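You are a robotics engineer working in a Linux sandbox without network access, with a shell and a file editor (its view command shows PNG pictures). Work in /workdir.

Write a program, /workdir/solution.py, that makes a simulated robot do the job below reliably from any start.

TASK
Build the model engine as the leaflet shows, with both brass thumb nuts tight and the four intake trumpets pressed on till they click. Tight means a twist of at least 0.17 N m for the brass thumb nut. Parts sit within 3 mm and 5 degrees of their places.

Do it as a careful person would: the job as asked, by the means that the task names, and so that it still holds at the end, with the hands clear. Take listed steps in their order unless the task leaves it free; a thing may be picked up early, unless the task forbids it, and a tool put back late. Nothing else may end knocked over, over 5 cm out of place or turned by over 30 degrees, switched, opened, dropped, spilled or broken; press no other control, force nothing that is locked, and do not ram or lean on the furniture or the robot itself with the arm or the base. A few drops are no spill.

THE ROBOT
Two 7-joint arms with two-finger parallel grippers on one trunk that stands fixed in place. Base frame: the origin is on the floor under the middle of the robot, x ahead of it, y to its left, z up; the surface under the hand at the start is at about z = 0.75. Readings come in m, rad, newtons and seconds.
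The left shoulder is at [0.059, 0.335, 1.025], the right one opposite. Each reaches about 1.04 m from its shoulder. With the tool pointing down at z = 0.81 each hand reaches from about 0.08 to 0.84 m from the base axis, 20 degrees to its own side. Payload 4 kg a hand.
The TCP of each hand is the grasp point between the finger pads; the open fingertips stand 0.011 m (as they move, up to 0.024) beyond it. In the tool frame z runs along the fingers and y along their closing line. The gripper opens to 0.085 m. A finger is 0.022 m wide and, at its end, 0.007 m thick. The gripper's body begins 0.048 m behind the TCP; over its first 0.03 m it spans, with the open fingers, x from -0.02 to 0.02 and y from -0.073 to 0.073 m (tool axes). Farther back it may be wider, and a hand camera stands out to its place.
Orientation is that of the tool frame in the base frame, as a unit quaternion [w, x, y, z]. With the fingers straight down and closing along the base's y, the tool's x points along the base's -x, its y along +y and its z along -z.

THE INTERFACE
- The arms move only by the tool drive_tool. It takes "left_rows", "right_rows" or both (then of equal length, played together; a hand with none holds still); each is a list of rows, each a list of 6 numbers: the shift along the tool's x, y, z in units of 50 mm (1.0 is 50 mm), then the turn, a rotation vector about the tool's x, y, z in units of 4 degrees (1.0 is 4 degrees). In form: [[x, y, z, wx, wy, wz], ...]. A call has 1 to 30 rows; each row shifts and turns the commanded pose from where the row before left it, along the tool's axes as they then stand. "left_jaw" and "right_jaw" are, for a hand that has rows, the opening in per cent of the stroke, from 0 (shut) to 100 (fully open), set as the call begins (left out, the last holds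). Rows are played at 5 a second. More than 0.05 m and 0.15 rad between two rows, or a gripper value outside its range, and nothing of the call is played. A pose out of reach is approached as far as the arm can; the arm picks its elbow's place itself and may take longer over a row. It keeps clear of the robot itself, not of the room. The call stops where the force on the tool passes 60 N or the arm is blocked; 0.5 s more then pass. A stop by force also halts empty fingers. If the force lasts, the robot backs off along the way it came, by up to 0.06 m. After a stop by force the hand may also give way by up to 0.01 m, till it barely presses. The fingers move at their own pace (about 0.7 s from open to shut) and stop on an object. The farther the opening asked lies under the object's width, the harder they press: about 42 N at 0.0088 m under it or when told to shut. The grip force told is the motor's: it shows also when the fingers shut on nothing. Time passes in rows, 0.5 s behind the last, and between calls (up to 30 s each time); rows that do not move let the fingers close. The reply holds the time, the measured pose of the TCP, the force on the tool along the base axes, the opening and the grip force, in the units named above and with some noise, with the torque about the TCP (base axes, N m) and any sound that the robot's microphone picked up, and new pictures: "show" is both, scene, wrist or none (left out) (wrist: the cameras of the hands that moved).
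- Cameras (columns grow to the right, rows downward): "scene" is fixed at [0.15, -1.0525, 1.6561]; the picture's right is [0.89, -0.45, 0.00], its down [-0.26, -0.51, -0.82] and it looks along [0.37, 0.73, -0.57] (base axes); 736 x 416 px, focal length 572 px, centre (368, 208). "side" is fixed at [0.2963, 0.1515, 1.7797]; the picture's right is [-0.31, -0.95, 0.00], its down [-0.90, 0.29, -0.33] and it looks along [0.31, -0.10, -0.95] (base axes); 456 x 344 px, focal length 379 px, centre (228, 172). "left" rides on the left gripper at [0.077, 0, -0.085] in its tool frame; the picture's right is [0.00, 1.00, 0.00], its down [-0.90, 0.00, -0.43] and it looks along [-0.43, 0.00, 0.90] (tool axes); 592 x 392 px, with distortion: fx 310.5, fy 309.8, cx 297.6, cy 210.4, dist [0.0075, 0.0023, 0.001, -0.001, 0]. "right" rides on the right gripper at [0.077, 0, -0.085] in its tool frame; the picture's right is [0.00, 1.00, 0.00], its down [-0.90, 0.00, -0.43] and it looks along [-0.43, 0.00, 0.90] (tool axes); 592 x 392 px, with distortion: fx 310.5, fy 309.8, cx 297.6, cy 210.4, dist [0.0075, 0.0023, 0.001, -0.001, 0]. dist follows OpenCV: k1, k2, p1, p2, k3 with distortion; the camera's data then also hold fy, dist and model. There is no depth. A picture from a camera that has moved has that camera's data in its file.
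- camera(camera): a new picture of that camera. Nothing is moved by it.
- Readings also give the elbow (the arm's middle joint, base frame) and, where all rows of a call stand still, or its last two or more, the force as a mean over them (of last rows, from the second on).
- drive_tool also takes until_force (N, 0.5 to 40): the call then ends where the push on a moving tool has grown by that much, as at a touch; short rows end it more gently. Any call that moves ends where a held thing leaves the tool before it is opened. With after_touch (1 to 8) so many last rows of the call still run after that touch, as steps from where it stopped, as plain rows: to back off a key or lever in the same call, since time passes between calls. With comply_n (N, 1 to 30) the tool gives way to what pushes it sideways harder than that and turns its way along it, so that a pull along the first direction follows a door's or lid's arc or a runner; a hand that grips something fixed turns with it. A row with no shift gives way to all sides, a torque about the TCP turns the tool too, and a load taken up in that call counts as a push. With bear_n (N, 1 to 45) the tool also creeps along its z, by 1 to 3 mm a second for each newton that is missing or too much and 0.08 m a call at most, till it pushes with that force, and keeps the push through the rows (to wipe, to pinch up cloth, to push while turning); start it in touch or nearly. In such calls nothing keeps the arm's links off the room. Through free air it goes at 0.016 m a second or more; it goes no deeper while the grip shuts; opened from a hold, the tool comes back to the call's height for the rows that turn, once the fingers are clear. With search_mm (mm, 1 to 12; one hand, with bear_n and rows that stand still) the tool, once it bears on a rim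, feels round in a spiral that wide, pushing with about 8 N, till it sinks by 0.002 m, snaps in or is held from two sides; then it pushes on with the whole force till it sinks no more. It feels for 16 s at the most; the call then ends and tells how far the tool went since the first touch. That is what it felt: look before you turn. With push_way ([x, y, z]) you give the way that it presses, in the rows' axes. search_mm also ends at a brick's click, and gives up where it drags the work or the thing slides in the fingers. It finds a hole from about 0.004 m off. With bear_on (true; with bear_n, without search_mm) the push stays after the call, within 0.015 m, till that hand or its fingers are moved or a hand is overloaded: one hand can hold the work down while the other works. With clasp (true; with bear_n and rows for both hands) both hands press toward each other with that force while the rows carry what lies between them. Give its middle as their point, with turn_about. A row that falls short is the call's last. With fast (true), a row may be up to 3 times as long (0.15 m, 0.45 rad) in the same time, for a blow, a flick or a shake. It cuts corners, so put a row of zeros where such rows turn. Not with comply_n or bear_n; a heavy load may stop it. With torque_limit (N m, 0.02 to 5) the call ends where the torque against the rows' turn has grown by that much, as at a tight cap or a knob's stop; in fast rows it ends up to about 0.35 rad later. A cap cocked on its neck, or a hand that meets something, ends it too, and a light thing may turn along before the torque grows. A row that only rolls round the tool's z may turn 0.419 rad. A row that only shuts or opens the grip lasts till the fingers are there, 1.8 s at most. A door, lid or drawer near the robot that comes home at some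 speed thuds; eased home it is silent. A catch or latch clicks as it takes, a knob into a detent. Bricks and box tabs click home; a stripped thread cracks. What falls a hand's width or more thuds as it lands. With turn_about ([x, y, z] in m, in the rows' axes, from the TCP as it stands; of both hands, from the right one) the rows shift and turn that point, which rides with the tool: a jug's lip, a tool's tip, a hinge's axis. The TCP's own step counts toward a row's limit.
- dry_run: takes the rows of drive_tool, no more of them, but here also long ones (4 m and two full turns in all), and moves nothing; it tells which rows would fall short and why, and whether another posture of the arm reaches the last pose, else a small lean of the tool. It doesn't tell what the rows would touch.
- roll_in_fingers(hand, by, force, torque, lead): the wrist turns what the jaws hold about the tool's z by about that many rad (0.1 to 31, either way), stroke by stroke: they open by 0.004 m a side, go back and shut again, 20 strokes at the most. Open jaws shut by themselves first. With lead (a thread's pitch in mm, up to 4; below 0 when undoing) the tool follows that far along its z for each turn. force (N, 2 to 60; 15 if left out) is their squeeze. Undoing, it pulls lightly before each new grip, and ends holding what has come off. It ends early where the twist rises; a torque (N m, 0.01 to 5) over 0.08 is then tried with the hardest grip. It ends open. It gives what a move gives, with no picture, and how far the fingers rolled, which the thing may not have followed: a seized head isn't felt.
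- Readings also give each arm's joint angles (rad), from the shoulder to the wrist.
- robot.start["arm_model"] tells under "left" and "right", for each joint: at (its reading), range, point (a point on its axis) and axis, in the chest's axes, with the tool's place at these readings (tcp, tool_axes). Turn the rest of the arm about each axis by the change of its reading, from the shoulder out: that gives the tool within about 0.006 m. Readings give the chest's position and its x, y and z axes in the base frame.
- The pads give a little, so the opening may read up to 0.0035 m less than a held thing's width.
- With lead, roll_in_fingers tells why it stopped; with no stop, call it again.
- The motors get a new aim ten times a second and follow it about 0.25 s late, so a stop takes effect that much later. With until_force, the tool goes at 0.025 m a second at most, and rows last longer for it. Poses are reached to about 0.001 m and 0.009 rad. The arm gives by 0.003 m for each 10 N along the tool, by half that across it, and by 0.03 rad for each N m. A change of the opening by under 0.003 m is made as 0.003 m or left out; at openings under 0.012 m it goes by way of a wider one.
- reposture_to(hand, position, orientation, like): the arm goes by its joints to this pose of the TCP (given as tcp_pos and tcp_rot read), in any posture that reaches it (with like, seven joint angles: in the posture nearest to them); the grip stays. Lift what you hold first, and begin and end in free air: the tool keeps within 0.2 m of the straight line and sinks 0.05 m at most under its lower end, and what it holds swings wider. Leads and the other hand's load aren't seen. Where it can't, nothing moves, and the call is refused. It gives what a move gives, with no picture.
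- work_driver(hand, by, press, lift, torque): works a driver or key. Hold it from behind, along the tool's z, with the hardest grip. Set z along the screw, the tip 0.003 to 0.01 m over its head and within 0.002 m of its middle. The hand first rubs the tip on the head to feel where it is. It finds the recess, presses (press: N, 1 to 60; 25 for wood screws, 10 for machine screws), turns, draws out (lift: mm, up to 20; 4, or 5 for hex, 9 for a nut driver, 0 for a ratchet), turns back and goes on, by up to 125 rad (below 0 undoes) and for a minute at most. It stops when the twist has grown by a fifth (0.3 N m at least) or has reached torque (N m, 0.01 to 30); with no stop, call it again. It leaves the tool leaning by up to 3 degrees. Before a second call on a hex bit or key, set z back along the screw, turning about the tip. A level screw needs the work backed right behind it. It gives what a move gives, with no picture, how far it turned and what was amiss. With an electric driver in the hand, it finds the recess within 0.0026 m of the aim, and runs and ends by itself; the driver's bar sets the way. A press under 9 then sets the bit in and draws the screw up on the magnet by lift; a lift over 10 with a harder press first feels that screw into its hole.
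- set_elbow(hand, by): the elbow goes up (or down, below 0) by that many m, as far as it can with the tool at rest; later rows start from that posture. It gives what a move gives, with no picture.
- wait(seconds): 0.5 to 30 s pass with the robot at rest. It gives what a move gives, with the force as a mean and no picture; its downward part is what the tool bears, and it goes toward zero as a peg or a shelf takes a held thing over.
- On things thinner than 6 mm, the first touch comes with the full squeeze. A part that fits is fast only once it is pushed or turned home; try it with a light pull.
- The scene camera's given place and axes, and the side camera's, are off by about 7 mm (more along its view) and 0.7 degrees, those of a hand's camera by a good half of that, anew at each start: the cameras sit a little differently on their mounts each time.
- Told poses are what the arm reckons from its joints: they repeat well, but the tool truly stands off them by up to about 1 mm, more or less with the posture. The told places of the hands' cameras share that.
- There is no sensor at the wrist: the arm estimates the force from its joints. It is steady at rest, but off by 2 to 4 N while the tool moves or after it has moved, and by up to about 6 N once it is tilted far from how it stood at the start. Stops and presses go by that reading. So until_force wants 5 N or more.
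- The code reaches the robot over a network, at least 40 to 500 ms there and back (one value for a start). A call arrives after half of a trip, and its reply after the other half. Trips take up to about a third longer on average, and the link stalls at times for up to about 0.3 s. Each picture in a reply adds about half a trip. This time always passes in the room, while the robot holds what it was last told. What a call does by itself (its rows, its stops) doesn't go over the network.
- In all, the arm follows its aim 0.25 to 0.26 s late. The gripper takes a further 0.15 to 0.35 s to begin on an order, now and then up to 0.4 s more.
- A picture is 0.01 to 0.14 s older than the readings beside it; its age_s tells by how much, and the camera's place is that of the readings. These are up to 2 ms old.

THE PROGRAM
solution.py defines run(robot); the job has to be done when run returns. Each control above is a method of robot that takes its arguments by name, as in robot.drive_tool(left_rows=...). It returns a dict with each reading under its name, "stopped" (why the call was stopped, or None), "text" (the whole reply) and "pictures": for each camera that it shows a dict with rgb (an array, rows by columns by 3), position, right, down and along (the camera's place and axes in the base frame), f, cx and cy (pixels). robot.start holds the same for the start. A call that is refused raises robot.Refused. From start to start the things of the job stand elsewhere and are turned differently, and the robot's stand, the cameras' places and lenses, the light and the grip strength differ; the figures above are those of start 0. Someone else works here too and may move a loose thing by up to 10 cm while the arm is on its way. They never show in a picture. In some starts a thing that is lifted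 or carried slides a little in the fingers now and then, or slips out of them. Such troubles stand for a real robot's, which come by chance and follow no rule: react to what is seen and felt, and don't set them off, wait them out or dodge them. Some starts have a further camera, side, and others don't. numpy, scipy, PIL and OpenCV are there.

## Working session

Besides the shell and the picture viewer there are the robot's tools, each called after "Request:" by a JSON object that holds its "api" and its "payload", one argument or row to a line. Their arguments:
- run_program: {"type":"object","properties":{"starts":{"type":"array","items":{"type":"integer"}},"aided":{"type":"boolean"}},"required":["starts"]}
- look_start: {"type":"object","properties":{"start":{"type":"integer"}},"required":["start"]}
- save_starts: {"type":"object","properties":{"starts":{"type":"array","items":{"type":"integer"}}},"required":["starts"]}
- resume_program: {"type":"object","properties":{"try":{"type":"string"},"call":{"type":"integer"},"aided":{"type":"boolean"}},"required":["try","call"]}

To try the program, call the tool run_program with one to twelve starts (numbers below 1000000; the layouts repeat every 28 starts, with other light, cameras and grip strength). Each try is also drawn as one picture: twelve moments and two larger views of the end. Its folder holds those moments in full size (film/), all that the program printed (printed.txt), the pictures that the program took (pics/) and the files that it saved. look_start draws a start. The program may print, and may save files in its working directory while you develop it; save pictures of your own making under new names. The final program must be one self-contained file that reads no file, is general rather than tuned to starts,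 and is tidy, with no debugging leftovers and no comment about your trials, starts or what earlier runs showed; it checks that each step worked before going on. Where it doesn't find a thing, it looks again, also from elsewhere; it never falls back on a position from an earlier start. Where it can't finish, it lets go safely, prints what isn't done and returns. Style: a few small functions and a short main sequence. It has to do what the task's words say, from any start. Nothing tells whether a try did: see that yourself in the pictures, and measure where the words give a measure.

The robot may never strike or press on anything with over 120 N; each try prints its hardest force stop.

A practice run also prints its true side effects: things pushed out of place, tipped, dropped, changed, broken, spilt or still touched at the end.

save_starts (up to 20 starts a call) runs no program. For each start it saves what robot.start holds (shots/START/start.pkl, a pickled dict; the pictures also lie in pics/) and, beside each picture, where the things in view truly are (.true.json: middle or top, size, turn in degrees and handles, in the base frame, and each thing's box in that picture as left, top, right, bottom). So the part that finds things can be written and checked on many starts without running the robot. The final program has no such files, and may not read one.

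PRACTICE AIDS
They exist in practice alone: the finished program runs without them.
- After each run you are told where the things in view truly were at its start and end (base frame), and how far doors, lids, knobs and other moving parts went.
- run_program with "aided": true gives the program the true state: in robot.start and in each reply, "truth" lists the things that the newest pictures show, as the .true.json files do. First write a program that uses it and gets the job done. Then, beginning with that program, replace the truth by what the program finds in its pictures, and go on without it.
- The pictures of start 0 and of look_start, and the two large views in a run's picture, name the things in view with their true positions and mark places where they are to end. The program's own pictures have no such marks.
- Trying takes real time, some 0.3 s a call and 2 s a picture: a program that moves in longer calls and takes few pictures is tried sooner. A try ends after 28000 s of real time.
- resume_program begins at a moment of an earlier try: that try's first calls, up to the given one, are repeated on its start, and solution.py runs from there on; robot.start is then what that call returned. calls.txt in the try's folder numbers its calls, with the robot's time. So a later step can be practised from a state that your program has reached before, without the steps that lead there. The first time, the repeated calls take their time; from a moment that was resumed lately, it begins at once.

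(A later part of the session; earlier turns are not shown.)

```bash
cd /workdir; cat dev/src/1_shapes.py dev/log.py dev/stub.py dev/ed.py
```

```text
"""Builds the model engine of the leaflet with two arms and their hand cameras.

Lengths are in mm and angles in degrees; a pose is a 4 x 4 matrix. Every part is found
by fitting a wire model of it to the edges in the hand cameras' pictures.
"""
import re
from collections import Counter
from contextlib import suppress
from dataclasses import dataclass, field, replace
from functools import cached_property, lru_cache
from itertools import product, takewhile

import cv2
import numpy as np
from numpy.linalg import inv, norm
from scipy.spatial import KDTree
from scipy.spatial.transform import Rotation

TABLE = 750.0
BENCH = (320, 940, -560, 560)  # x and y range in which parts are looked for
X, Y, Z = np.eye(3)
GREY, RED, GOLD, NOT_GREY, NOT_GOLD = (0, 1), (1, 1), (2, 1), (0, 0), (2, 0)  # tints, and if they are there


# ---------------------------------------------------------------- poses

def frame(x=0, y=0, z=0, yaw=0, pitch=0, roll=0):
    """The pose with this origin and these turns about z, y and x."""
    return rigid(Rotation.from_euler("ZYX", [yaw, pitch, roll], degrees=True), (x, y, z))


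def rigid(rotation, origin):
    pose = np.eye(4)
    pose[:3, :3], pose[:3, 3] = rotation.as_matrix(), origin
    return pose


def nudge(step):
    """The pose of a small step: three shifts and a rotation vector."""
    return rigid(Rotation.from_rotvec(step[3:], degrees=True), step[:3])


def as_step(pose):
    return np.r_[pose[:3, 3], Rotation.from_matrix(pose[:3, :3]).as_rotvec(degrees=True)]


def shifted(pose, by):
    return frame(*by) @ pose


def moved(pose, points):
    return np.asarray(points) @ pose[:3, :3].T + pose[:3, 3]


def heading(vector):
    return np.degrees(np.arctan2(vector[..., 1], vector[..., 0]))


def apart(a, b):
    return norm(a[:3, 3] - b[:3, 3])


# ---------------------------------------------------------------- wire models

class Shape:
    """Boxes and rods, with points along the edges that a camera sees of them."""

    def __init__(self, pitch=3.0, bonus=0.0):
        self.pitch = pitch
        self.bonus = bonus              # added to its edges' score: above 0 if glints drown them
        self.solids = np.zeros((0, 9))  # centre, half size, 1 for each axis across a rod
        self.marks = np.zeros((0, 7))   # point, direction, radius if it is a rod's side
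        self.probes = np.zeros((0, 5))  # point, which tint, whether it is there

    def line(self, a, b, radius=0.0):
        a, way = np.array(a, float), np.subtract(b, a)
        count = max(2, round(norm(way) / self.pitch))
        points = a + np.outer((np.arange(count) + 0.5) / count, way)
        self.marks = np.r_[self.marks, np.c_[points, [[*way / norm(way), radius]] * count]]
        return self

    def outline(self, xs, ys, z):
        for x, y in zip(xs, ys):
            self.line((x, ys[0], z), (x, ys[1], z)).line((xs[0], y, z), (xs[1], y, z))
        return self

    def ring(self, centre, radius, axis=Z):
        count = max(12, round(8 * radius / self.pitch))
        angle = (np.arange(count)[:, None] + 0.5) * 2 * np.pi / count
        out = np.cos(angle) * np.roll(axis, 1) + np.sin(angle) * np.roll(axis, 2)
        marks = np.c_[centre + radius * out, np.cross(axis, out), np.zeros(count)]
        self.marks = np.r_[self.marks, marks]
        return self

    def solid(self, xs, ys, zs):
        spans = np.array([xs, ys, zs], float)
        self.solids = np.r_[self.solids, [[*spans.mean(1), *np.ptp(spans, axis=1) / 2, 0, 0, 0]]]
        return self

    def box(self, xs, ys, zs):
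        for x, y in product(xs, ys):
            self.line((x, y, zs[0]), (x, y, zs[1]))
        return self.solid(xs, ys, zs).outline(xs, ys, zs[0]).outline(xs, ys, zs[1])

    def rod(self, radius, span, axis=Z, at=(0, 0, 0), rims=(0, 1)):
        ends = at + np.outer(span, axis)
        half = radius * (1 - axis) + axis * np.ptp(span) / 2
        self.solids = np.r_[self.solids, [[*ends.mean(0), *half, *1 - axis]]]
        for rim in rims:
            self.ring(ends[rim], radius, axis)
        return self.line(*ends, radius).line(*ends, -radius)

    def paint(self, xs, ys, zs, colour):
        self.probes = np.r_[self.probes, [(*point, *colour) for point in product(xs, ys, zs)]]
        return self

    def joined(self, other, at=(0, 0, 0)):
        both = Shape()
        both.solids = np.r_[self.solids, other.solids + np.r_[at, np.zeros(6)]]
        both.marks, both.probes = np.r_[self.marks, other.marks + np.r_[at, np.zeros(4)]], self.probes
        return both

    def edges(self, eye):
        """Points and directions of the edges that are in sight from the eye."""
        points, ways, radius = self.marks[:, :3], self.marks[:, 3:6], self.marks[:, 6:]
        out = eye - points
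        out -= ways * (out * ways).sum(1, keepdims=True)
        far = norm(out, axis=1, keepdims=True) + 1e-9
        lean = np.clip(radius / far, -1, 1)
        points = points + radius * (out * lean + np.cross(ways, out) * np.sqrt(1 - lean ** 2)) / far
        seen = (abs(lean[:, 0]) < 0.9) & ~self.hides(points, eye)
        return points[seen], ways[seen]

    def hides(self, points, eye):
        """Whether the line from each point to the eye runs through a solid."""
        centre, half, across = np.split(self.solids, 3, axis=1)
        half = half - 0.3
        start, way = points[:, None] - centre, (eye - points)[:, None] + 1e-9
        first, last = (-half * np.sign(way) - start) / way, (half * np.sign(way) - start) / way
        a, b = (way ** 2 * across).sum(2) + 1e-12, (way * start * across).sum(2)
        c = (start ** 2 * across).sum(2) - (half * across).max(1) ** 2
        root, is_rod = np.sqrt(np.maximum(b * b - a * c, 0)), across.any(1)
        first = np.maximum(first.max(2), np.where(is_rod, (-b - root) / a, 0))
        last = np.minimum(last.min(2), np.where(is_rod, (-b + root) / a, 1))
        return (np.maximum(first, 0) < np.minimum(last, 1)).any(1)

    def gap(self, points):
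        """About how far each point is from the solids; below 0 inside."""
        centre, half, across = np.split(self.solids, 3, axis=1)
        off = abs(points[:, None] - centre)
        off = np.where(across, norm(off * across, axis=2, keepdims=True), off)
        return (off - half).max(2).min(1)

    @cached_property
    def skin(self):
        """Points spread over the solids' surfaces."""
        found = []
        for centre, half, across in self.solids.reshape(-1, 3, 3):
            steps = [np.linspace(-1, 1, 2 + int(min(h / 3, 1 + h / 8))) for h in half]
            unit = np.array([p for p in product(*steps) if np.abs(p).max() == 1])
            reach = np.maximum(norm(unit * across, axis=1, keepdims=True), 1)
            found.append(centre + half * np.where(across, unit / reach, unit))
        return np.vstack(found)


def both(size):
    return -size, size


STUDS = ((-68, 10), (68, -10))
CYLINDERS = (-42, -14, 14, 42)
SPIGOT_ROW = -29
DECK, BLOCK_TOP, HEAD_TOP, COVER_TOP, STUD_TOP = 43.7, 83.7, 103.7, 127.7, 139


def crankcase():
    shape = Shape(4).solid(both(102), both(48), (1, 15)).outline(both(102), both(48), 15)
    shape.outline(both(102), both(48), 2).outline(both(35), (-43, -33), 15.3)
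    shape.outline(both(78), both(21), 15.3).outline(both(56), both(15), DECK)
    for side in both(1):
        shape.solid(both(78), (15 * side, 21 * side), (15, DECK))
        shape.line((-78, 21 * side, DECK), (78, 21 * side, DECK))
        for end in both(1):
            shape.solid((56 * end, 78 * end), (4.2 * side, 21 * side), (15, DECK))
            shape.line((56 * end, 4.2 * side, DECK), (78 * end, 4.2 * side, DECK))
            shape.line((78 * end, 4.2 * side, DECK), (78 * end, 21 * side, DECK))
            shape.line((78 * end, 21 * side, 15), (78 * end, 21 * side, DECK))
    for x, y in STUDS:
        shape.rod(3, (DECK, STUD_TOP), at=(x, y, 0), rims=())
    shape.paint(range(-30, 31, 10), [38], [15], GREY).paint(range(-30, 31, 10), [-38], [15], NOT_GREY)
    return shape.paint(both(92), (-40, 0, 40), [15], GREY)


def drilled(shape, top):
    """Block, head and cover each have a hole for either stud."""
    for x, y in STUDS:
        shape.ring((x, y, top), 3.4)
    return shape


def block():
    shape = drilled(Shape().box(both(78), both(17.6), (0, 40)), 40)
    for x in CYLINDERS:
        shape.ring((x, 0, 40), 12.8)
    return shape.paint(both(68), both(8), [30], GREY).paint(both(28), both(12), [30], GREY)


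def head():
    shape = drilled(Shape().box(both(78), both(17.6), (0, 20)), 20).box(both(55), (-39, -17.6), (8, 20))
    for x, side in product(both(26), both(1)):
        shape.box((x - 3, x + 3), (3.8 * side, 9 * side), (20, 33))
    for x in CYLINDERS:
        shape.rod(5, (20, 26.5), at=(x, SPIGOT_ROW, 0), rims=(0,)).ring((x, SPIGOT_ROW, 27.5), 4)
    return shape.paint((-70, -40, 0, 40, 70), [0], [15], GREY).paint(CYLINDERS, [-30], [15], GREY)


def cover():
    shape = Shape().box(both(78), both(17), (0, 20.5)).solid(both(75), both(14), (20, 24))
    return drilled(shape, 24).paint(range(-70, 71, 28), both(12), [18], RED)


def crankshaft():
    shape = Shape(bonus=0.4).rod(3.9, (-80, -51), X, rims=()).rod(3.9, (51, 80), X, rims=())
    for x, side in product(CYLINDERS, both(6.5)):
        shape.rod(11.5, (x + side - 2.5, x + side + 2.5), X).paint([x + side], [0], [5], GREY)
        shape.paint([x + side], [3 * side], [0], NOT_GREY)
    shape.paint([84.5], (-8, 0, 8), [5], GREY).paint([-84], (-4, 0, 4), [2], GOLD)
    return shape.rod(16.9, (80.9, 88), X).rod(10, (-86.6, -81.1), X)


def camshaft():
    shape = Shape(2, bonus=0.6).rod(3, both(51), X)
    for x, side in product((7, 17.5, 34.5, 46), both(1)):
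        shape.rod(5.3, (x * side - 3, x * side + 3), X).paint([x * side], both(1), [1], GREY)
    shape.paint((-50, -48, 48, 50), both(1), [0], GREY).paint((-57, -55, 55, 57), both(1), [0], NOT_GREY)
    return shape.paint(range(-48, 49, 8), both(8.5), [0], NOT_GREY)


def liner():
    shape = Shape(2, bonus=-0.14).rod(9.9, (0, 25), rims=(0,)).rod(12, (25, 28), rims=(1,)).ring(28 * Z, 7.9)
    return shape.paint(both(7), both(7), [28], NOT_GOLD).paint(both(14), both(14), [28], NOT_GREY)


def thumb_nut():
    shape = Shape(2).rod(12.4, (5, 14), rims=(0,)).ring(15 * Z, 11.85).ring(15 * Z, 3.2)
    return shape.paint(both(6), both(6), [13], GOLD)


def trumpet():
    shape = Shape(2).rod(9.1, (0, 3)).rod(7, (3, 34), rims=()).rod(10.8, (41, 42), rims=(1,))
    return shape.solid(both(6), both(6), (34, 41)).paint([0], both(4), (4, 15, 27, 38), GOLD)


def tip_depth(width):
    """How far the fingertips stand beyond the TCP at this opening."""
    return np.sqrt(57.5 ** 2 - (width / 2 - 5.5) ** 2) - 33


@lru_cache
def gripper_shape(width):
    """Fingers and gripper body, in the tool's frame."""
    shape, tip = Shape(), tip_depth(width)
    for side in both(1):
        for half, thick, near, far in ((11, 7.5, 0, 10), (11, 12, 10, 34), (15, 28, 34, 62)):
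            shape.solid(both(half), (side * width / 2, side * (width / 2 + thick)), (tip - far, tip - near))
    return shape.solid(both(20), both(63 + width / 8), (-100, -48))


@lru_cache
def hand_shape(width):
    """The gripper with the camera and the wrist behind it."""
    shape = Shape().solid((-62, 38), both(38), (-140, -76)).solid((62, 102), both(14), (-114, -78))
    return shape.solid((-46, 74), both(47), (-240, -140)).joined(gripper_shape(width))


def pad_edges(width):
    """The edges of the finger pads that the hand's own camera sees."""
    shape, tip = Shape(2), tip_depth(width)
    for side in both(1):
        y = side * width / 2
        shape.line((-11, y, tip - 34), (-11, y, tip - 4)).line((-8, y, tip), (8, y, tip))
        shape.line((11, y + 1.55 * side, tip - 32), (11, y + 1.55 * side, tip - 4))
        shape.line((10.4, y + side, tip - 0.6), (10.4, y + 6 * side, tip - 0.6))
    return shape
"""dev logging around the program's functions; use: E=load(); watch(E); E.run(robot)"""
import sys,time,pickle,types,numpy as np,shutil
from rec import *
np.set_printoptions(precision=1,suppress=True,linewidth=220,floatmode='fixed')
def load(f='/workdir/dev/engine.py'):
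    E=types.ModuleType('engine'); sys.modules['engine']=E; s=open(f).read(); open('engine_used.py','w').write(s); exec(compile(s,'engine_used.py','exec'),vars(E)); return E
def A(v): return '['+' '.join('%.1f'%x for x in np.ravel(v))+']'
def watch(E,robot,n=0):
    R=Rec(robot,n); G=types.SimpleNamespace(b=None,lik=[],mat=[],R=R)
    LOG=open('log.txt','w')
    def say(*a): print('%4d %4.0f'%(R.n,R.last['t']),*a,flush=True,file=LOG)
    E.print=lambda *a:say('PRINT',*a)
    def hook(k,kw,r):
        t=r['text']
        if k=='dry_run':
            if 'fall short' in t: say('   dry:',t[t.index('fall short')+11:][:110])
            return
        extra=[l for l in t.split('\n') if not l.startswith(('t:','left_','right_','chest','left joints','right joints','stopped in row','picture'))and l.strip()]
        if extra or (r['stopped'] and 'as much as was asked' not in r['stopped']): say('   TEXT:',str(r['stopped'])[:120],'|',' / '.join(extra)[:260])
    R.hook=hook
    def wrap(o,name,before=None,after=None):
        f=getattr(o,name)
        def g(*a,**k):
            t=time.process_time(); G.lik.clear(); s=before(*a,**k) if before else None
            try: r=f(*a,**k)
            except E.Trouble as e:
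                say('   !!',name,e,A(100*np.array(G.lik[-4:])),A(100*np.array(G.mat[-1:]))); raise
            if after: after(s,r,time.process_time()-t,*a,**k)
            return r
        setattr(o,name,g)
    for nm,L in (('likeness',G.lik),('match',G.mat)):
        def mk(f,L):
            def g(*a,**k): r=f(*a,**k); L.append(r); del L[:-8]; return r
            return g
        setattr(E,nm,mk(getattr(E,nm),L))
    def cp(b,name=''):
        pickle.dump(state(b,E),open('state_%d.pkl'%R.n,'wb'))
    G.cp=cp; G.say=say
    inv,st=np.linalg.inv,E.as_step
    pc=lambda L:'/'.join('%d'%(100*x) for x in L)
    wrap(E.Bench,'locate',after=lambda s,r,t,b,v:(say('LOCATE %.0fs'%t,'engine',b.engine and A(np.r_[b.engine.pose[:2,3],E.heading(b.engine.pose[:3,0])]),dict(E.Counter(p.kind.name[-5:] for p in b.loose))),cp(b)))
    def ch(s,p,t,b,step):
        tilt=lambda T:np.degrees(np.arccos(min(1,-T[2,2])))
        say('PLAN',p.part.kind.name,p.hand.name[0],'cost %.0f'%p.cost,'held' if p.hand.part else 'from %s tilt %.0f'%(A(p.part.pose[:3,3]-(0,0,750)),tilt(p.pick)),'-> '+('stage%d %s'%(p.part.kind.lies.index(p.lie),A(p.goal[:2,3])) if p.lie else 'seat'),'tilt %.0f'%tilt(p.place),'%.1fs'%t,'J56',A(np.degrees(p.hand.joints[4:6])))
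    wrap(E.Bench,'choose',before=lambda b,step:cp(b),after=ch)
    wrap(E.Bench,'spot',before=lambda b,p,v:p.pose,after=lambda s,r,t,b,p,v:say('  spot',pc(G.lik),'m',pc(G.mat[-1:]),A(st(inv(s)@p.pose))))
    wrap(E,'take',after=lambda s,r,t,b,p:r and say('  took w %.1f'%p.hand.width))
    wrap(E.Bench,'check_held',before=lambda b,v:v.hand.grip.held,after=lambda s,r,t,b,v:say('  held',pc(G.lik),A(np.r_[(v.hand.grip.held-s)[:3,3],st(v.hand.grip.held@inv(s))[3:]]),'w %.1f'%v.hand.width))
    wrap(E.Bench,'check_engine',before=lambda b,*a:b.engine.pose,after=lambda s,r,t,b,*a:say('  eng',pc(G.lik),A(st(inv(s)@b.engine.pose)[[0,1,2,5]])))
    def low(s,r,t,h,*a,**k):
        b=G.b; w=A((inv(b.engine.pose)@h.pose@h.grip.held)[:3,3]) if h.part else ''
        if h.part or r>1.5: say('  lower left %.1f'%r,w,'F',A(h.reply[h.name+'_wrist_force']),'STOP' if h.reply['stopped'] else '')
    wrap(E.Hand,'lower',after=low)
    bf=E.best_fit
    def bf2(*a,**k): G.bf=bf(*a,**k); return G.bf
    E.best_fit=bf2
    wrap(E.Bench,'is_seated',after=lambda s,r,t,b,step,seat,v:say('  SEATED' if r else '  NOT SEATED',step.kind.name,pc(G.lik[-3:]),A(st(inv(b.engine.pose@seat)@G.bf[1]))))
    wrap(E,'feed',before=lambda b,*a:cp(b),after=lambda s,r,t,b,*a:cp(b))
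    init=E.Bench.__init__
    def ini(b,robot): init(b,robot); G.b=b
    E.Bench.__init__=ini
    return G
def resumed(E,robot,run,n):
    G=watch(E,robot,n); b=E.Bench(G.R); restore(b,pickle.load(open('/workdir/runs/%s/state_%d.pkl'%(run,n),'rb')),E); return G,b
import sys; sys.path.insert(0,'/workdir/dev')
from log import *
def run(robot):
    E=load(); G=watch(E,robot); E.run(G.R)
class Ed:
    def __init__(s,f): s.f=f if '/' in f else '/workdir/dev/src/'+f; s.s=open(s.f).read()
    def rep(s,a,b,n=1):
        assert s.s.count(a)==n or (n==0 and a in s.s),(s.s.count(a),a)
        s.s=s.s.replace(a,b); return s
    def between(s,a,b,new):
        i=s.s.index(a); j=s.s.index(b,i+1) if b else len(s.s)
        s.s=s.s[:i]+new+s.s[j:]; return s
    def save(s): open(s.f,'w').write(s.s)
```

```bash
cd /workdir; cat dev/src/2_vision.py
```

```text
# ---------------------------------------------------------------- seeing

MOUNT = frame(77, 0, -84.3, pitch=-25.5) @ frame(yaw=90)  # a hand camera in its tool's frame
ON_TABLE = (20, 20, 0.3, 0.05, 0.05, 20)  # how far a fit may shift and turn a thing, per axis


def grain(image):
    """Edge directions as complex numbers of the doubled angle, of length near 1 on a clear edge."""
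    shade = cv2.GaussianBlur(np.log(image + 15), (0, 0), 0.8)
    gx, gy = (cv2.Sobel(shade, -1, dx, 1 - dx, scale=1 / 8) for dx in (1, 0))
    xx, yy, xy = (cv2.transform(a * b, np.ones((1, 3))) for a, b in ((gx, gx), (gy, gy), (gx, gy)))
    return (xx - yy + 2j * xy) / (xx + yy + 0.004)


class View:
    """One picture of a hand camera, with the place it was taken from."""

    def __init__(self, picture, hand):
        self.hand, self.width = hand, hand.width
        self.lens = np.array([[picture["f"], 0, picture["cx"]],
                              [0, picture.get("fy", picture["f"]), picture["cy"]], [0, 0, 1]])
        bent = np.array(picture.get("dist", np.zeros(5)), float)
        self.image = cv2.undistort(picture["rgb"].astype(np.float32), self.lens, bent)
        axes = np.c_[picture["right"], picture["down"], picture["along"]]
        self.tool = rigid(Rotation.from_matrix(axes), 1000 * np.array(picture["position"])) @ inv(MOUNT)
        self.blockers = [(gripper_shape(round(self.width - 2)), self.tool)]

    @property
    def camera(self):
        return self.tool @ self.hand.mount

    @cached_property
    def grain(self):
        return grain(self.image)

    @cached_property
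    def hue(self):
        shade = np.log(self.image + 10)
        return cv2.transform(shade, np.array([[-1.0, 0, 1], [1, -1, 0], [0, 1, -1]]))

    @cached_property
    def tint(self):
        """How much greyer, redder and more golden than the wooden table each pixel is: 0 to 1."""
        return np.clip((self.hue - self.hand.wood - 0.1) / 0.22, 0, 1).astype(np.float32)

    def pixels(self, points):
        """Where points of the camera's frame show."""
        return points[..., :2] / np.maximum(points[..., 2:], 1) * self.lens.diagonal()[:2] + self.lens[:2, 2]

    def shows(self, points, others=()):
        """Which points of the base frame lie in the picture with nothing in front of them."""
        spots = self.pixels(moved(inv(self.camera), points))
        seen = ((spots > 6) & (spots < np.subtract(self.image.shape[1::-1], 7))).all(1)
        for shape, pose in [*self.blockers, *others]:
            back = inv(pose)
            seen[seen] = ~shape.hides(moved(back, points[seen]), moved(back, self.camera[:3, 3]))
        return seen

    def edges(self, shape, pose, others=()):
        points, ways = shape.edges(moved(inv(pose), self.camera[:3, 3]))
        seen = self.shows(moved(pose, points), others)
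        return points[seen], ways[seen]

    def trace(self, edges, pose):
        """The pixels of model edges and the unit vectors across them."""
        to_camera = inv(self.camera) @ pose
        spots = self.pixels(moved(to_camera, edges[0]))
        along = self.pixels(moved(to_camera, edges[0] + 0.1 * edges[1])) - spots
        return spots, along[:, ::-1] * (1, -1) / (norm(along, axis=1, keepdims=True) + 1e-9)

    def sample(self, spots, image=None):
        spots = spots.astype(np.float32)
        return cv2.remap(self.image if image is None else image, spots[..., 0], spots[..., 1],
                         cv2.INTER_CUBIC, borderMode=cv2.BORDER_REPLICATE)

    def agreement(self, edges, pose):
        """For each model edge point, how well the picture's edges run along it: -1 to 1."""
        spots, across = self.trace(edges, pose)
        column, row = np.clip(np.rint(spots), 0, np.subtract(self.image.shape[1::-1], 1)).astype(int).T
        return (self.grain[row, column] * (across @ (1, -1j)) ** 2).real

    def miscolour(self, shape, pose, others=()):
        """For each of the model's colour probes in sight, how wrong the picture's tint is: 0 to 1."""
        points, (which, wanted) = moved(pose, shape.probes[:, :3]), shape.probes[:, 3:].T
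        tints = self.sample(self.pixels(moved(inv(self.camera), points))[None], self.tint)[0]
        return abs(which.astype(int).choose(tints.T) - wanted)[self.shows(points, others)]

    def measure(self, edges, pose, reach):
        """Pixels from each model edge point to the picture's edge, their weights, and
        how each point's pixel follows a step of the thing."""
        spots, across = self.trace(edges, pose)
        steps = np.arange(-reach - 1, reach + 1.1, 0.5)
        strip = spots[:, None] + steps[:, None] * across[:, None]
        colour = sum(self.sample(strip + k * across[:, None, ::-1] * (1, -1)) for k in (-1, 0, 1)) / 3
        slope = norm(colour[:, 2:] - colour[:, :-2], axis=2)
        peaks = (slope[:, 1:-1] >= slope[:, :-2]) & (slope[:, 1:-1] > slope[:, 2:])
        liking = peaks * np.sqrt(slope[:, 1:-1]) * np.exp(-(steps[2:-2] / reach) ** 2)
        best, rows = liking.argmax(1), np.arange(len(spots))
        before, peak, after = (slope[rows, best + k] for k in range(3))
        miss = steps[best + 2] + 0.25 * (before - after) / np.minimum(before - 2 * peak + after, -1e-6)
        weight = peaks.any(1) * np.clip((peak - 3) / 17, 0, 1)
        to_camera = inv(self.camera) @ pose
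        points, gain = moved(to_camera, edges[0]), across * self.lens.diagonal()[:2]
        pull = np.c_[gain, -(gain * points[:, :2]).sum(1) / points[:, 2]] / points[:, 2:] @ to_camera[:3, :3]
        return np.where(weight > 0, miss, 0), weight, np.c_[pull, np.radians(np.cross(edges[0], pull))]


def solve(miss, weight, slopes, reach, stiffness, drift):
    """The step that best explains the misses, outliers aside, against a spring to the first guess."""
    step = np.zeros(len(stiffness))
    for _ in range(6):
        trust = weight / (1 + ((miss - slopes @ step) / (0.2 * reach)) ** 2) / 4
        firmness = slopes.T @ (trust[:, None] * slopes) + stiffness
        step = np.linalg.solve(firmness, slopes.T @ (trust * miss) - stiffness @ drift)
    return step


def sightings(shape, pose, views, others=()):
    found = [(view, view.edges(shape, pose, others)) for view in views]
    return [(view, edges) for view, edges in found if len(edges[0]) > 5]


def rating(shape, agreement, miscolour):
    return (agreement + shape.bonus) * np.maximum(1.2 - 1.2 * miscolour / max(shape.probes[:, 4].mean(), 0.5), 0)


def likeness(shape, pose, views, others=()):
    """How well the pictures' edges bear out a thing at this pose: about 0 for not at all, 1 at best."""
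    lines = [view.agreement(edges, pose) for view, edges in sightings(shape, pose, views, others)]
    return np.concatenate(lines + [np.zeros(10)]).mean()


def match(shape, pose, views, others=()):
    """The same by edges and colour together, for a thing on the table."""
    wrong = [view.miscolour(shape, pose, others) for view in views]
    return rating(shape, likeness(shape, pose, views, others), np.concatenate(wrong + [[1]]).mean())


def fit(shape, guess, views, play=ON_TABLE, others=(), axes=None, reaches=(9, 5, 3, 2, 2)):
    """The pose near the guess at which the model's edges lie on the pictures'.
    The play is about the given axes; without them, about the guess's own."""
    pose = guess
    basis = np.kron(np.eye(2), np.eye(3) if axes is None else guess[:3, :3].T @ axes[:3, :3])
    stiffness = basis @ np.diag(np.power(play, -2.0)) @ basis.T
    for turn, reach in enumerate(reaches):
        if turn in (0, 2):
            seen = sightings(shape, pose, views, others)
        if not seen:
            break
        parts = map(np.concatenate, zip(*[view.measure(edges, pose, reach) for view, edges in seen]))
        pose = pose @ nudge(solve(*parts, reach, stiffness, as_step(inv(guess) @ pose)))
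    return pose


def snapped(shape, pose, view, others):
    """The pose, shifted by up to 4 mm along the table to where its edges agree best with the view."""
    edges = view.edges(shape, pose, others)
    poses = [shifted(pose, (x, y, 0)) for x, y in product(range(-4, 5), repeat=2)]
    return max(poses, key=lambda pose: view.agreement(edges, pose).sum())


def best_fit(shape, guesses, views, play, others=(), axes=None, lead=0.12):
    """The likeness and pose of the best fit from these guesses, of which the first has a lead."""
    poses = [fit(shape, guess, views, play, others, axes) for guess in guesses]
    scores = np.array([likeness(shape, pose, views, others) for pose in poses])
    best = np.argmax(scores + lead * (np.arange(len(poses)) == 0))
    return scores[best], poses[best]


def calibrate(views, shape=None, pose=None, reaches=(5, 3, 2, 2)):
    """Fits the cameras' mounts to their hands' own fingers and, if given, to a thing on the table."""
    hands = list({view.hand.name: view.hand for view in views}.values())
    stiffness = np.diag(np.power((20.0, 20, 20, 2, 2, 2) * len(hands) + (20, 20, 0.02, 0.02, 0.02, 20), -2))
    for reach in reaches:
        rows = []
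        for view in views:
            marks = pad_edges(view.width).marks
            targets = [((marks[:, :3], marks[:, 3:6]), view.tool, 0)]
            targets += [(edges, pose, 1) for _, edges in sightings(shape, pose, [view])] if shape else []
            for edges, place, is_free in targets:
                miss, weight, slopes = view.measure(edges, place, reach)
                link = inv(view.camera) @ place
                pull, twist = slopes[:, :3] @ link[:3, :3].T, slopes[:, 3:] @ link[:3, :3].T
                twist = twist + np.radians(np.cross(link[:3, 3], pull))
                by_mounts = np.kron([hand is view.hand for hand in hands], np.c_[-pull, -twist])
                rows.append((miss, weight, np.c_[by_mounts, is_free * slopes]))
        drift = np.concatenate([as_step(inv(MOUNT) @ hand.mount) for hand in hands] + [np.zeros(6)])
        steps = solve(*map(np.concatenate, zip(*rows)), reach, stiffness, drift).reshape(-1, 6)
        for hand, step in zip(hands, steps):
            hand.mount = hand.mount @ nudge(step)
        pose = pose @ nudge(steps[-1]) if shape else None


def find_mount(hand, views):
    """A first calibration from the fingers alone, wherever the camera sits on its mount."""
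    pads = [(view, np.split(pad_edges(view.width).marks[::2, :6], 2, axis=1)) for view in views]

    def fitness(mount):
        hand.mount = mount
        return np.mean([view.agreement(edges, view.tool).mean() for view, edges in pads])

    def refined(mount):
        hand.mount = mount
        calibrate(views, reaches=(6, 4, 3, 2, 2))
        return hand.mount

    shifts = product(np.arange(-10, 10.1, 1.25), np.arange(-10, 10.1, 2.5), np.arange(-12, 12.1, 4))
    mounts = sorted((MOUNT @ frame(*shift) for shift in shifts), key=fitness)
    hand.mount = max(map(refined, mounts[-8:]), key=fitness)


def flattened(image, warp, size):
    return cv2.warpPerspective(image, warp, size, flags=cv2.WARP_INVERSE_MAP | cv2.INTER_LINEAR)


class PlanView:
    """Several views laid over each other at any height, to search a stretch of the table."""
    CELL, LAYER, WAYS, RIM = 1.5, 5, 8, 80

    def __init__(self, views, area, others=()):
        self.views, self.others, self.corner = views, others, np.array(area[::2], float)
        self.size = tuple(int(np.ptp(span) / self.CELL) for span in (area[:2], area[2:]))
        self.layers = {}

    @cached_property
    def masks(self):
        """For each view, a small picture of how much each pixel counts."""
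        masks = []
        for view in self.views:
            columns, rows = np.meshgrid(*(np.arange(0, n, 4) for n in view.image.shape[1::-1]))
            rays = np.c_[columns.ravel(), rows.ravel(), np.ones(rows.size)] @ inv(view.lens).T
            fall = np.maximum(-rays @ view.camera[2, :3], 0.01)
            on_table = moved(view.camera, rays * ((view.camera[2, 3] - TABLE) / fall)[:, None])
            free = view.shows(on_table, self.others).reshape(rows.shape)
            steep = (fall / norm(rays, axis=1)).reshape(rows.shape)
            masks.append((cv2.erode(free.astype(np.uint8), np.ones((3, 3))) * steep ** 2).astype(np.float32))
        return masks

    def layer(self, index):
        """Maps of what lies at this height: one for each edge direction, then the tints."""
        if index not in self.layers:
            total = np.zeros((*self.size[::-1], 6), np.float32)
            plane = np.array([[self.CELL, 0, self.corner[0]], [0, self.CELL, self.corner[1]],
                              [0, 0, TABLE + index * self.LAYER], [0, 0, 1]])
            for view, mask in zip(self.views, self.masks):
                warp = view.lens @ inv(view.camera)[:3] @ plane
                weight = flattened(mask, np.diag([0.25, 0.25, 1]) @ warp, self.size)
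                x, y, w, h = cv2.boundingRect((weight > 0).astype(np.uint8))
                if w > 4 and h > 4:
                    warp = warp @ [[1, 0, x], [0, 1, y], [0, 0, 1]]
                    lines, tint = grain(flattened(view.image, warp, (w, h))), flattened(view.tint, warp, (w, h))
                    maps = np.dstack([lines.real, lines.imag, tint, np.ones((h, w), np.float32)])
                    total[y:y + h, x:x + w] += maps * weight[y:y + h, x:x + w, None]
            real, imaginary, *tints = np.moveaxis(total[..., :5] / (total[..., 5:] + 0.1), 2, 0)
            angles = np.arange(self.WAYS, dtype=np.float32) * 2 * np.pi / self.WAYS
            maps = [real * np.cos(angle) + imaginary * np.sin(angle) for angle in angles] + tints
            self.layers[index] = [np.pad(one, self.RIM) for one in maps]
        return self.layers[index]

    def under(self, point, which):
        """One of the maps, shifted so that each cell holds what lies at this offset from it."""
        x, y = np.rint(point[:2] / self.CELL).astype(int) + self.RIM
        return self.layer(round(point[2] / self.LAYER))[which][y:y + self.size[1], x:x + self.size[0]]

    def search(self, shape, lie, yaws, count):
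        """The likeliest poses of a thing that lies so on the table, turned by one of the yaws."""
        points, ways = shape.edges(moved(inv(lie), 1e4 * Z))
        level = np.flatnonzero((abs(ways @ lie[2, :3]) < 0.5) & (moved(lie, points)[:, 2] > 4))
        level = level[np.linspace(0, len(level) - 1, min(len(level), 90)).astype(int)]
        best, best_yaw = np.zeros(self.size[::-1], np.float32), np.zeros(self.size[::-1])
        for yaw in yaws:
            pose, lines, wrong = frame(yaw=yaw) @ lie, np.zeros_like(best), np.zeros_like(best)
            for point, way in zip(moved(pose, points[level]), ways[level] @ pose[:3, :3].T):
                lines += self.under(point, round((heading(way) + 90) * self.WAYS / 180) % self.WAYS)
            for point, (which, wanted) in zip(moved(pose, shape.probes[:, :3]), shape.probes[:, 3:]):
                wrong += abs(self.under(point, self.WAYS + int(which)) - int(wanted))
            score = rating(shape, lines / len(level), wrong / len(shape.probes))
            best_yaw[score > best] = yaw
            best = np.maximum(best, score)
        peaks = np.argwhere((best > 0) & (best == cv2.dilate(best, np.ones((7, 7)))))
        peaks = peaks[np.argsort(-best[tuple(peaks.T)])[:count]]
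        return [frame(*self.corner + self.CELL * peak[::-1], TABLE, best_yaw[tuple(peak)]) @ lie for peak in peaks]

    def clutter(self):
        """Points on whatever else is on the table: other kits, the wooden rest and the leaning leaflets."""
        def maps(index):
            return [one[self.RIM:-self.RIM, self.RIM:-self.RIM] for one in self.layer(index)[self.WAYS:]]

        def points(mask, z):
            return np.c_[self.corner + 4 * self.CELL * np.argwhere(mask[::4, ::4])[:, ::-1], np.full(mask[::4, ::4].sum(), z)]

        found, filled = [], True
        for index in range(10):
            filled &= cv2.blur(np.max(maps(index), axis=0), (3, 3)) > 0.7
            found.append(points(filled, TABLE + index * self.LAYER))
        found = [layer[layer[:, 0] < 770] for layer in found]
        grey, other = maps(0)[0], cv2.blur(np.max(maps(0), axis=0), (41, 21))
        edge = cv2.blur(np.roll(grey, -3, 1) - np.roll(grey, 3, 1), (1, 31))
        feet = points((edge > 0.45) & (np.roll(other, -22, 1) > 0.55), TABLE)
        found += [feet[feet[:, 0] > 750] + (0.53 * z, 0, z) for z in range(0, 260, 15)]
        return np.vstack(found)
```

```bash
cd /workdir; cat dev/t_grip.py dev/rec.py dev/ov.py; grep -h "SEATED" runs/022*/log.txt | awk '{print $3,$4,$5,$6,$7,$8,$9,$10,$11,$12,$13}' | sort | head -70; grep -n "TEXT" runs/022_start37/log.txt | tail -12
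```

```text
from rec import *
import sys,glob,re
for d in sorted(glob.glob('/workdir/runs/%s*'%sys.argv[1])):
    C={c[0]:c for c in read(d)}; out=[]
    for l in open(d+'/log.txt'):
        if ' took w' in l:
            n=int(l.split()[0]); r=C[n][3]; h='left' if 'left_rows' in C[n][2] else 'right'
            out.append('%s%.0f/%.0f'%(h[0],1000*r[h+'_gripper_width'],r[h+'_gripper_force']))
    print(d[-11:],' '.join(out))
"""dev recorder: wraps the robot, keeps every call and reply (pictures as png)"""
import pickle,cv2,numpy as np,time
def pack(r):
    r=dict(r); r['pictures']={k:{**p,'rgb':cv2.imencode('.png',p['rgb'],[cv2.IMWRITE_PNG_COMPRESSION,1])[1].tobytes()} for k,p in (r.get('pictures') or {}).items() if k in('left','right')}; return r
def unpack(r):
    r=dict(r); r['pictures']={k:{**p,'rgb':cv2.imdecode(np.frombuffer(p['rgb'],np.uint8),1)} for k,p in r['pictures'].items()}; return r
class Rec:
    def __init__(s,robot,n=0):
        s.r=robot; s.start=robot.start; s.Refused=robot.Refused; s.n=n; s.f=open('calls.pkl','wb'); pickle.dump((n,'start',{},pack(robot.start)),s.f); s.last=robot.start; s.truth={}; s.hook=None
    def __getattr__(s,k):
        def call(**kw):
            r=getattr(s.r,k)(**kw); s.n+=1; pickle.dump((s.n,k,kw,pack(r)),s.f); s.f.flush()
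            if k!='dry_run': s.last=r
            if r.get('truth'): s.truth=r['truth']
            if s.hook: s.hook(k,kw,r)
            return r
        return call
def read(d):
    out=[]
    with open(d+'/calls.pkl','rb') as f:
        while True:
            try: out.append(pickle.load(f))
            except (EOFError,pickle.UnpicklingError): return out
def state(b,E):
    P=lambda p:p and (p.kind.name,p.pose,p.kind.lies.index(p.lie))
    return dict(v=2,todo=[E.STEPS.index(s) for s in b.todo],engine=P(b.engine),loose=[P(p) for p in b.loose],clutter=b.clutter.astype(np.float32),
      hands=[dict(mount=h.mount,wood=h.wood,skew=h.skew,aim=h.aim,grip=h.grip and (h.grip.held,h.grip.width,h.grip.final),part=P(h.part)) for h in b.hands])
def restore(b,S,E):
    K={s.kind.name:s.kind for s in E.STEPS}; K['crankcase']=K['engine']=b.built
    def P(p):
        if not p: return None
        k=K[p[0]]; return E.Part(k,k.lies[p[2]] if 'v' in S else k.lies[int(p[0]=='intake trumpet' and p[1][2,2]<.5)],p[1])
    b.todo=[E.STEPS[i] for i in S.get('todo',range(9,15))]; b.built.shape=E.crankcase()
    for s in E.STEPS:
        if s not in b.todo: b.built.shape=b.built.shape.joined(s.kind.shape,s.seat)
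    b.engine=P(S['engine']); b.loose=[P(p) for p in S['loose']]; b.clutter=S['clutter']
    for h,d in zip(b.hands,S['hands']):
        vars(h).update(d); h.part=P(d['part']); h.grip=d.get('grip') and E.Grip(*d['grip']); h.note({**b.robot.start,'pictures':{}})
"""offline: bench and view at a recorded call"""
from tv import *
from rec import *
class FR:
    def __init__(s,start): s.start=start
_C={}
def calls(run):
    d=glob.glob('/workdir/runs/%s*'%run)[0]
    if d not in _C: _C.clear(); _C[d]={c[0]:c for c in read(d)}
    return d,_C[d]
def bench_at(run,n,state=None):
    d,C=calls(run); ns=sorted(int(f.split('_')[-1][:-4]) for f in glob.glob(d+'/state_*.pkl'))
    k=state or max([m for m in ns if m<=n] or ns[:1]); r=unpack(C[n][3]); b=Bench(FR(r)); restore(b,pickle.load(open(d+'/state_%d.pkl'%k,'rb')),E)
    for h in b.hands: h.view=None; h.note(r)
    return b,([h.view for h in b.hands if h.view]+[None])[0]
def truth(run,n,name): return [t for t in calls(run)[1][n][3].get('truth',[]) if name in t['name']]
def sweep_at(run,n):
    """bench (state at LOCATE call n) and the views of the sweep that ended there"""
    d,C=calls(run); b,_=bench_at(run,n,n); V=[]
    for k in [k for k in sorted(C) if 0<k<=n and len(C[k][3].get('pictures',{}))==2][-6:]:
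        r=unpack(C[k][3])
        for h in b.hands: h.note(r); V.append(h.view)
    T={}
    for k in sorted(C):
        if k<=n:
            for t in C[k][3].get('truth',[]) if k>n-12 else []: T[t['name'],tuple(np.round(t['centre'],2))]=t
    return b,V,list(T.values())
SEATED cam cover 69/70/67 [0.3 -0.6 1.0 0.3 -0.9 -0.2] 
SEATED cam cover 69/70/73 [-0.9 -0.3 -0.1 0.1 -0.3 -0.2] 
SEATED cam cover 75/76/76 [0.1 -0.1 0.0 0.0 0.1 0.0] 
SEATED cam cover 78/78/79 [-0.1 -0.3 0.8 0.1 0.3 0.0] 
SEATED camshaft 21/22/12 [0.0 -0.0 1.7 0.0 0.0 -0.3]  
SEATED camshaft 24/23/18 [-0.5 -0.5 1.7 -0.0 -1.8 0.3]  
SEATED camshaft 26/15/17 [-0.5 -0.2 -0.2 -0.0 -0.7 0.1]  
SEATED camshaft 32/17/14 [-0.4 0.4 -0.6 0.0 -0.7 0.0]  
SEATED crankshaft 46/46/33 [0.7 0.5 0.7 0.0 -0.1 0.1]  
SEATED crankshaft 50/49/37 [-0.1 0.2 1.9 0.0 -0.7 0.0]  
SEATED crankshaft 55/55/54 [0.5 -0.6 1.5 -0.0 0.8 -0.1]  
SEATED crankshaft 58/58/55 [-0.4 -0.3 1.6 -0.0 -0.5 0.0]  
SEATED cylinder block 74/75/74 [-0.4 -0.2 1.9 0.3 0.6 -0.1] 
SEATED cylinder block 76/76/75 [-0.4 -0.0 2.1 0.1 0.9 -0.1] 
SEATED cylinder block 76/76/76 [-0.2 -0.1 0.8 0.1 0.5 0.2] 
SEATED cylinder block 82/81/81 [-0.4 0.0 1.0 -0.1 0.6 -0.1] 
SEATED cylinder head 50/49/38 [0.1 -0.1 0.5 0.5 -0.1 -0.1] 
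SEATED cylinder head 51/51/51 [-0.1 0.7 0.8 -0.0 -0.5 0.1] 
SEATED cylinder head 54/54/54 [-0.1 -0.4 0.5 0.1 0.4 -0.1] 
SEATED cylinder head 58/58/58 [0.3 0.1 -0.3 0.0 0.4 0.2] 
SEATED cylinder liner 69/68/63 [-0.2 0.1 -1.2 -0.0 -0.5 0.0] 
SEATED cylinder liner 72/72/70 [-0.0 0.5 -0.3 -0.2 -0.0 0.0] 
SEATED cylinder liner 73/74/75 [-0.0 -0.2 0.2 0.3 -0.2 -0.0] 
SEATED cylinder liner 74/72/71 [-0.1 0.0 0.2 0.1 -0.3 0.0] 
SEATED cylinder liner 77/76/28 [-0.2 -0.1 -0.7 0.3 -0.8 -0.0] 
SEATED cylinder liner 78/77/29 [0.2 0.2 -0.5 -0.3 0.7 0.0] 
SEATED cylinder liner 78/78/78 [0.1 0.2 -0.7 -0.3 0.4 0.0] 
SEATED cylinder liner 80/79/38 [-0.0 0.3 0.1 -0.2 -0.0 -0.0] 
SEATED cylinder liner 84/32/9 [0.0 -0.0 -0.1 0.1 0.0 -0.0] 
SEATED cylinder liner 84/84/35 [-0.1 -0.2 -0.1 0.1 -0.1 -0.0] 
SEATED cylinder liner 84/85/30 [0.1 0.2 -0.1 -0.1 0.1 0.0] 
SEATED cylinder liner 85/85/30 [0.1 0.0 0.7 -0.1 0.3 -0.0] 
SEATED cylinder liner 85/85/33 [-0.0 -0.1 -0.3 0.1 -0.2 0.0] 
SEATED cylinder liner 85/85/33 [0.0 -0.1 0.2 0.1 0.2 -0.0] 
SEATED cylinder liner 86/86/33 [0.1 0.2 0.2 -0.2 -0.0 0.0] 
SEATED cylinder liner 86/86/34 [0.1 -0.1 -0.2 -0.1 0.3 -0.0] 
SEATED intake trumpet 61/56/56 [0.0 -0.1 -0.2 0.1 0.7 -0.0] 
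SEATED intake trumpet 61/57/28 [0.1 0.1 0.6 -0.3 0.7 -0.0] 
SEATED intake trumpet 62/61/62 [-0.1 0.2 0.1 0.3 -0.4 0.0] 
SEATED intake trumpet 63/58/38 [0.0 0.1 0.0 -0.4 0.7 0.0] 
SEATED intake trumpet 64/63/44 [0.3 -0.1 -0.7 0.2 -1.5 0.0] 
SEATED intake trumpet 64/65/62 [-0.2 0.2 -0.4 0.1 0.8 -0.0] 
SEATED intake trumpet 65/65/40 [0.1 0.2 -1.6 -0.3 -1.4 -0.0] 
SEATED intake trumpet 70/70/68 [0.3 -0.3 -0.5 -0.3 -0.8 -0.0] 
SEATED thumb nut 60/34/33 [0.3 -0.0 0.3 -0.0 0.3 -0.0] 
SEATED thumb nut 62/61/26 [-0.1 0.2 0.8 -0.2 0.4 -0.0] 
SEATED thumb nut 62/61/29 [0.2 0.1 1.7 -0.1 0.6 0.0] 
SEATED thumb nut 66/66/28 [-0.2 0.2 0.7 0.1 0.2 -0.0] 
SEATED thumb nut 70/69/19 [-0.8 0.5 -0.9 -0.5 -0.3 0.0] 
138: 253  484    TEXT: None | fingers rolled: 15.533 / strokes: 6
139: 254  557    TEXT: None | fingers rolled: 15.708 / strokes: 6
140: 255  598    TEXT: it turns too hard, or the strokes slip, at about 0.24 N m | fingers rolled: 4.608 / strokes: 4 / stopped: it turns too hard, or the strokes slip, at about 0.24 N m
141: 256  669    TEXT: the grip shut on nothing | fingers rolled: 8.552 / strokes: 6 / stopped: the grip shut on nothing
142: 257  671    TEXT: the jaws are shut, and hold nothing | fingers rolled: 0.0 / strokes: 0 / stopped: the jaws are shut, and hold nothing
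143: 258  673    TEXT: the jaws are shut, and hold nothing | fingers rolled: 0.0 / strokes: 0 / stopped: the jaws are shut, and hold nothing
```

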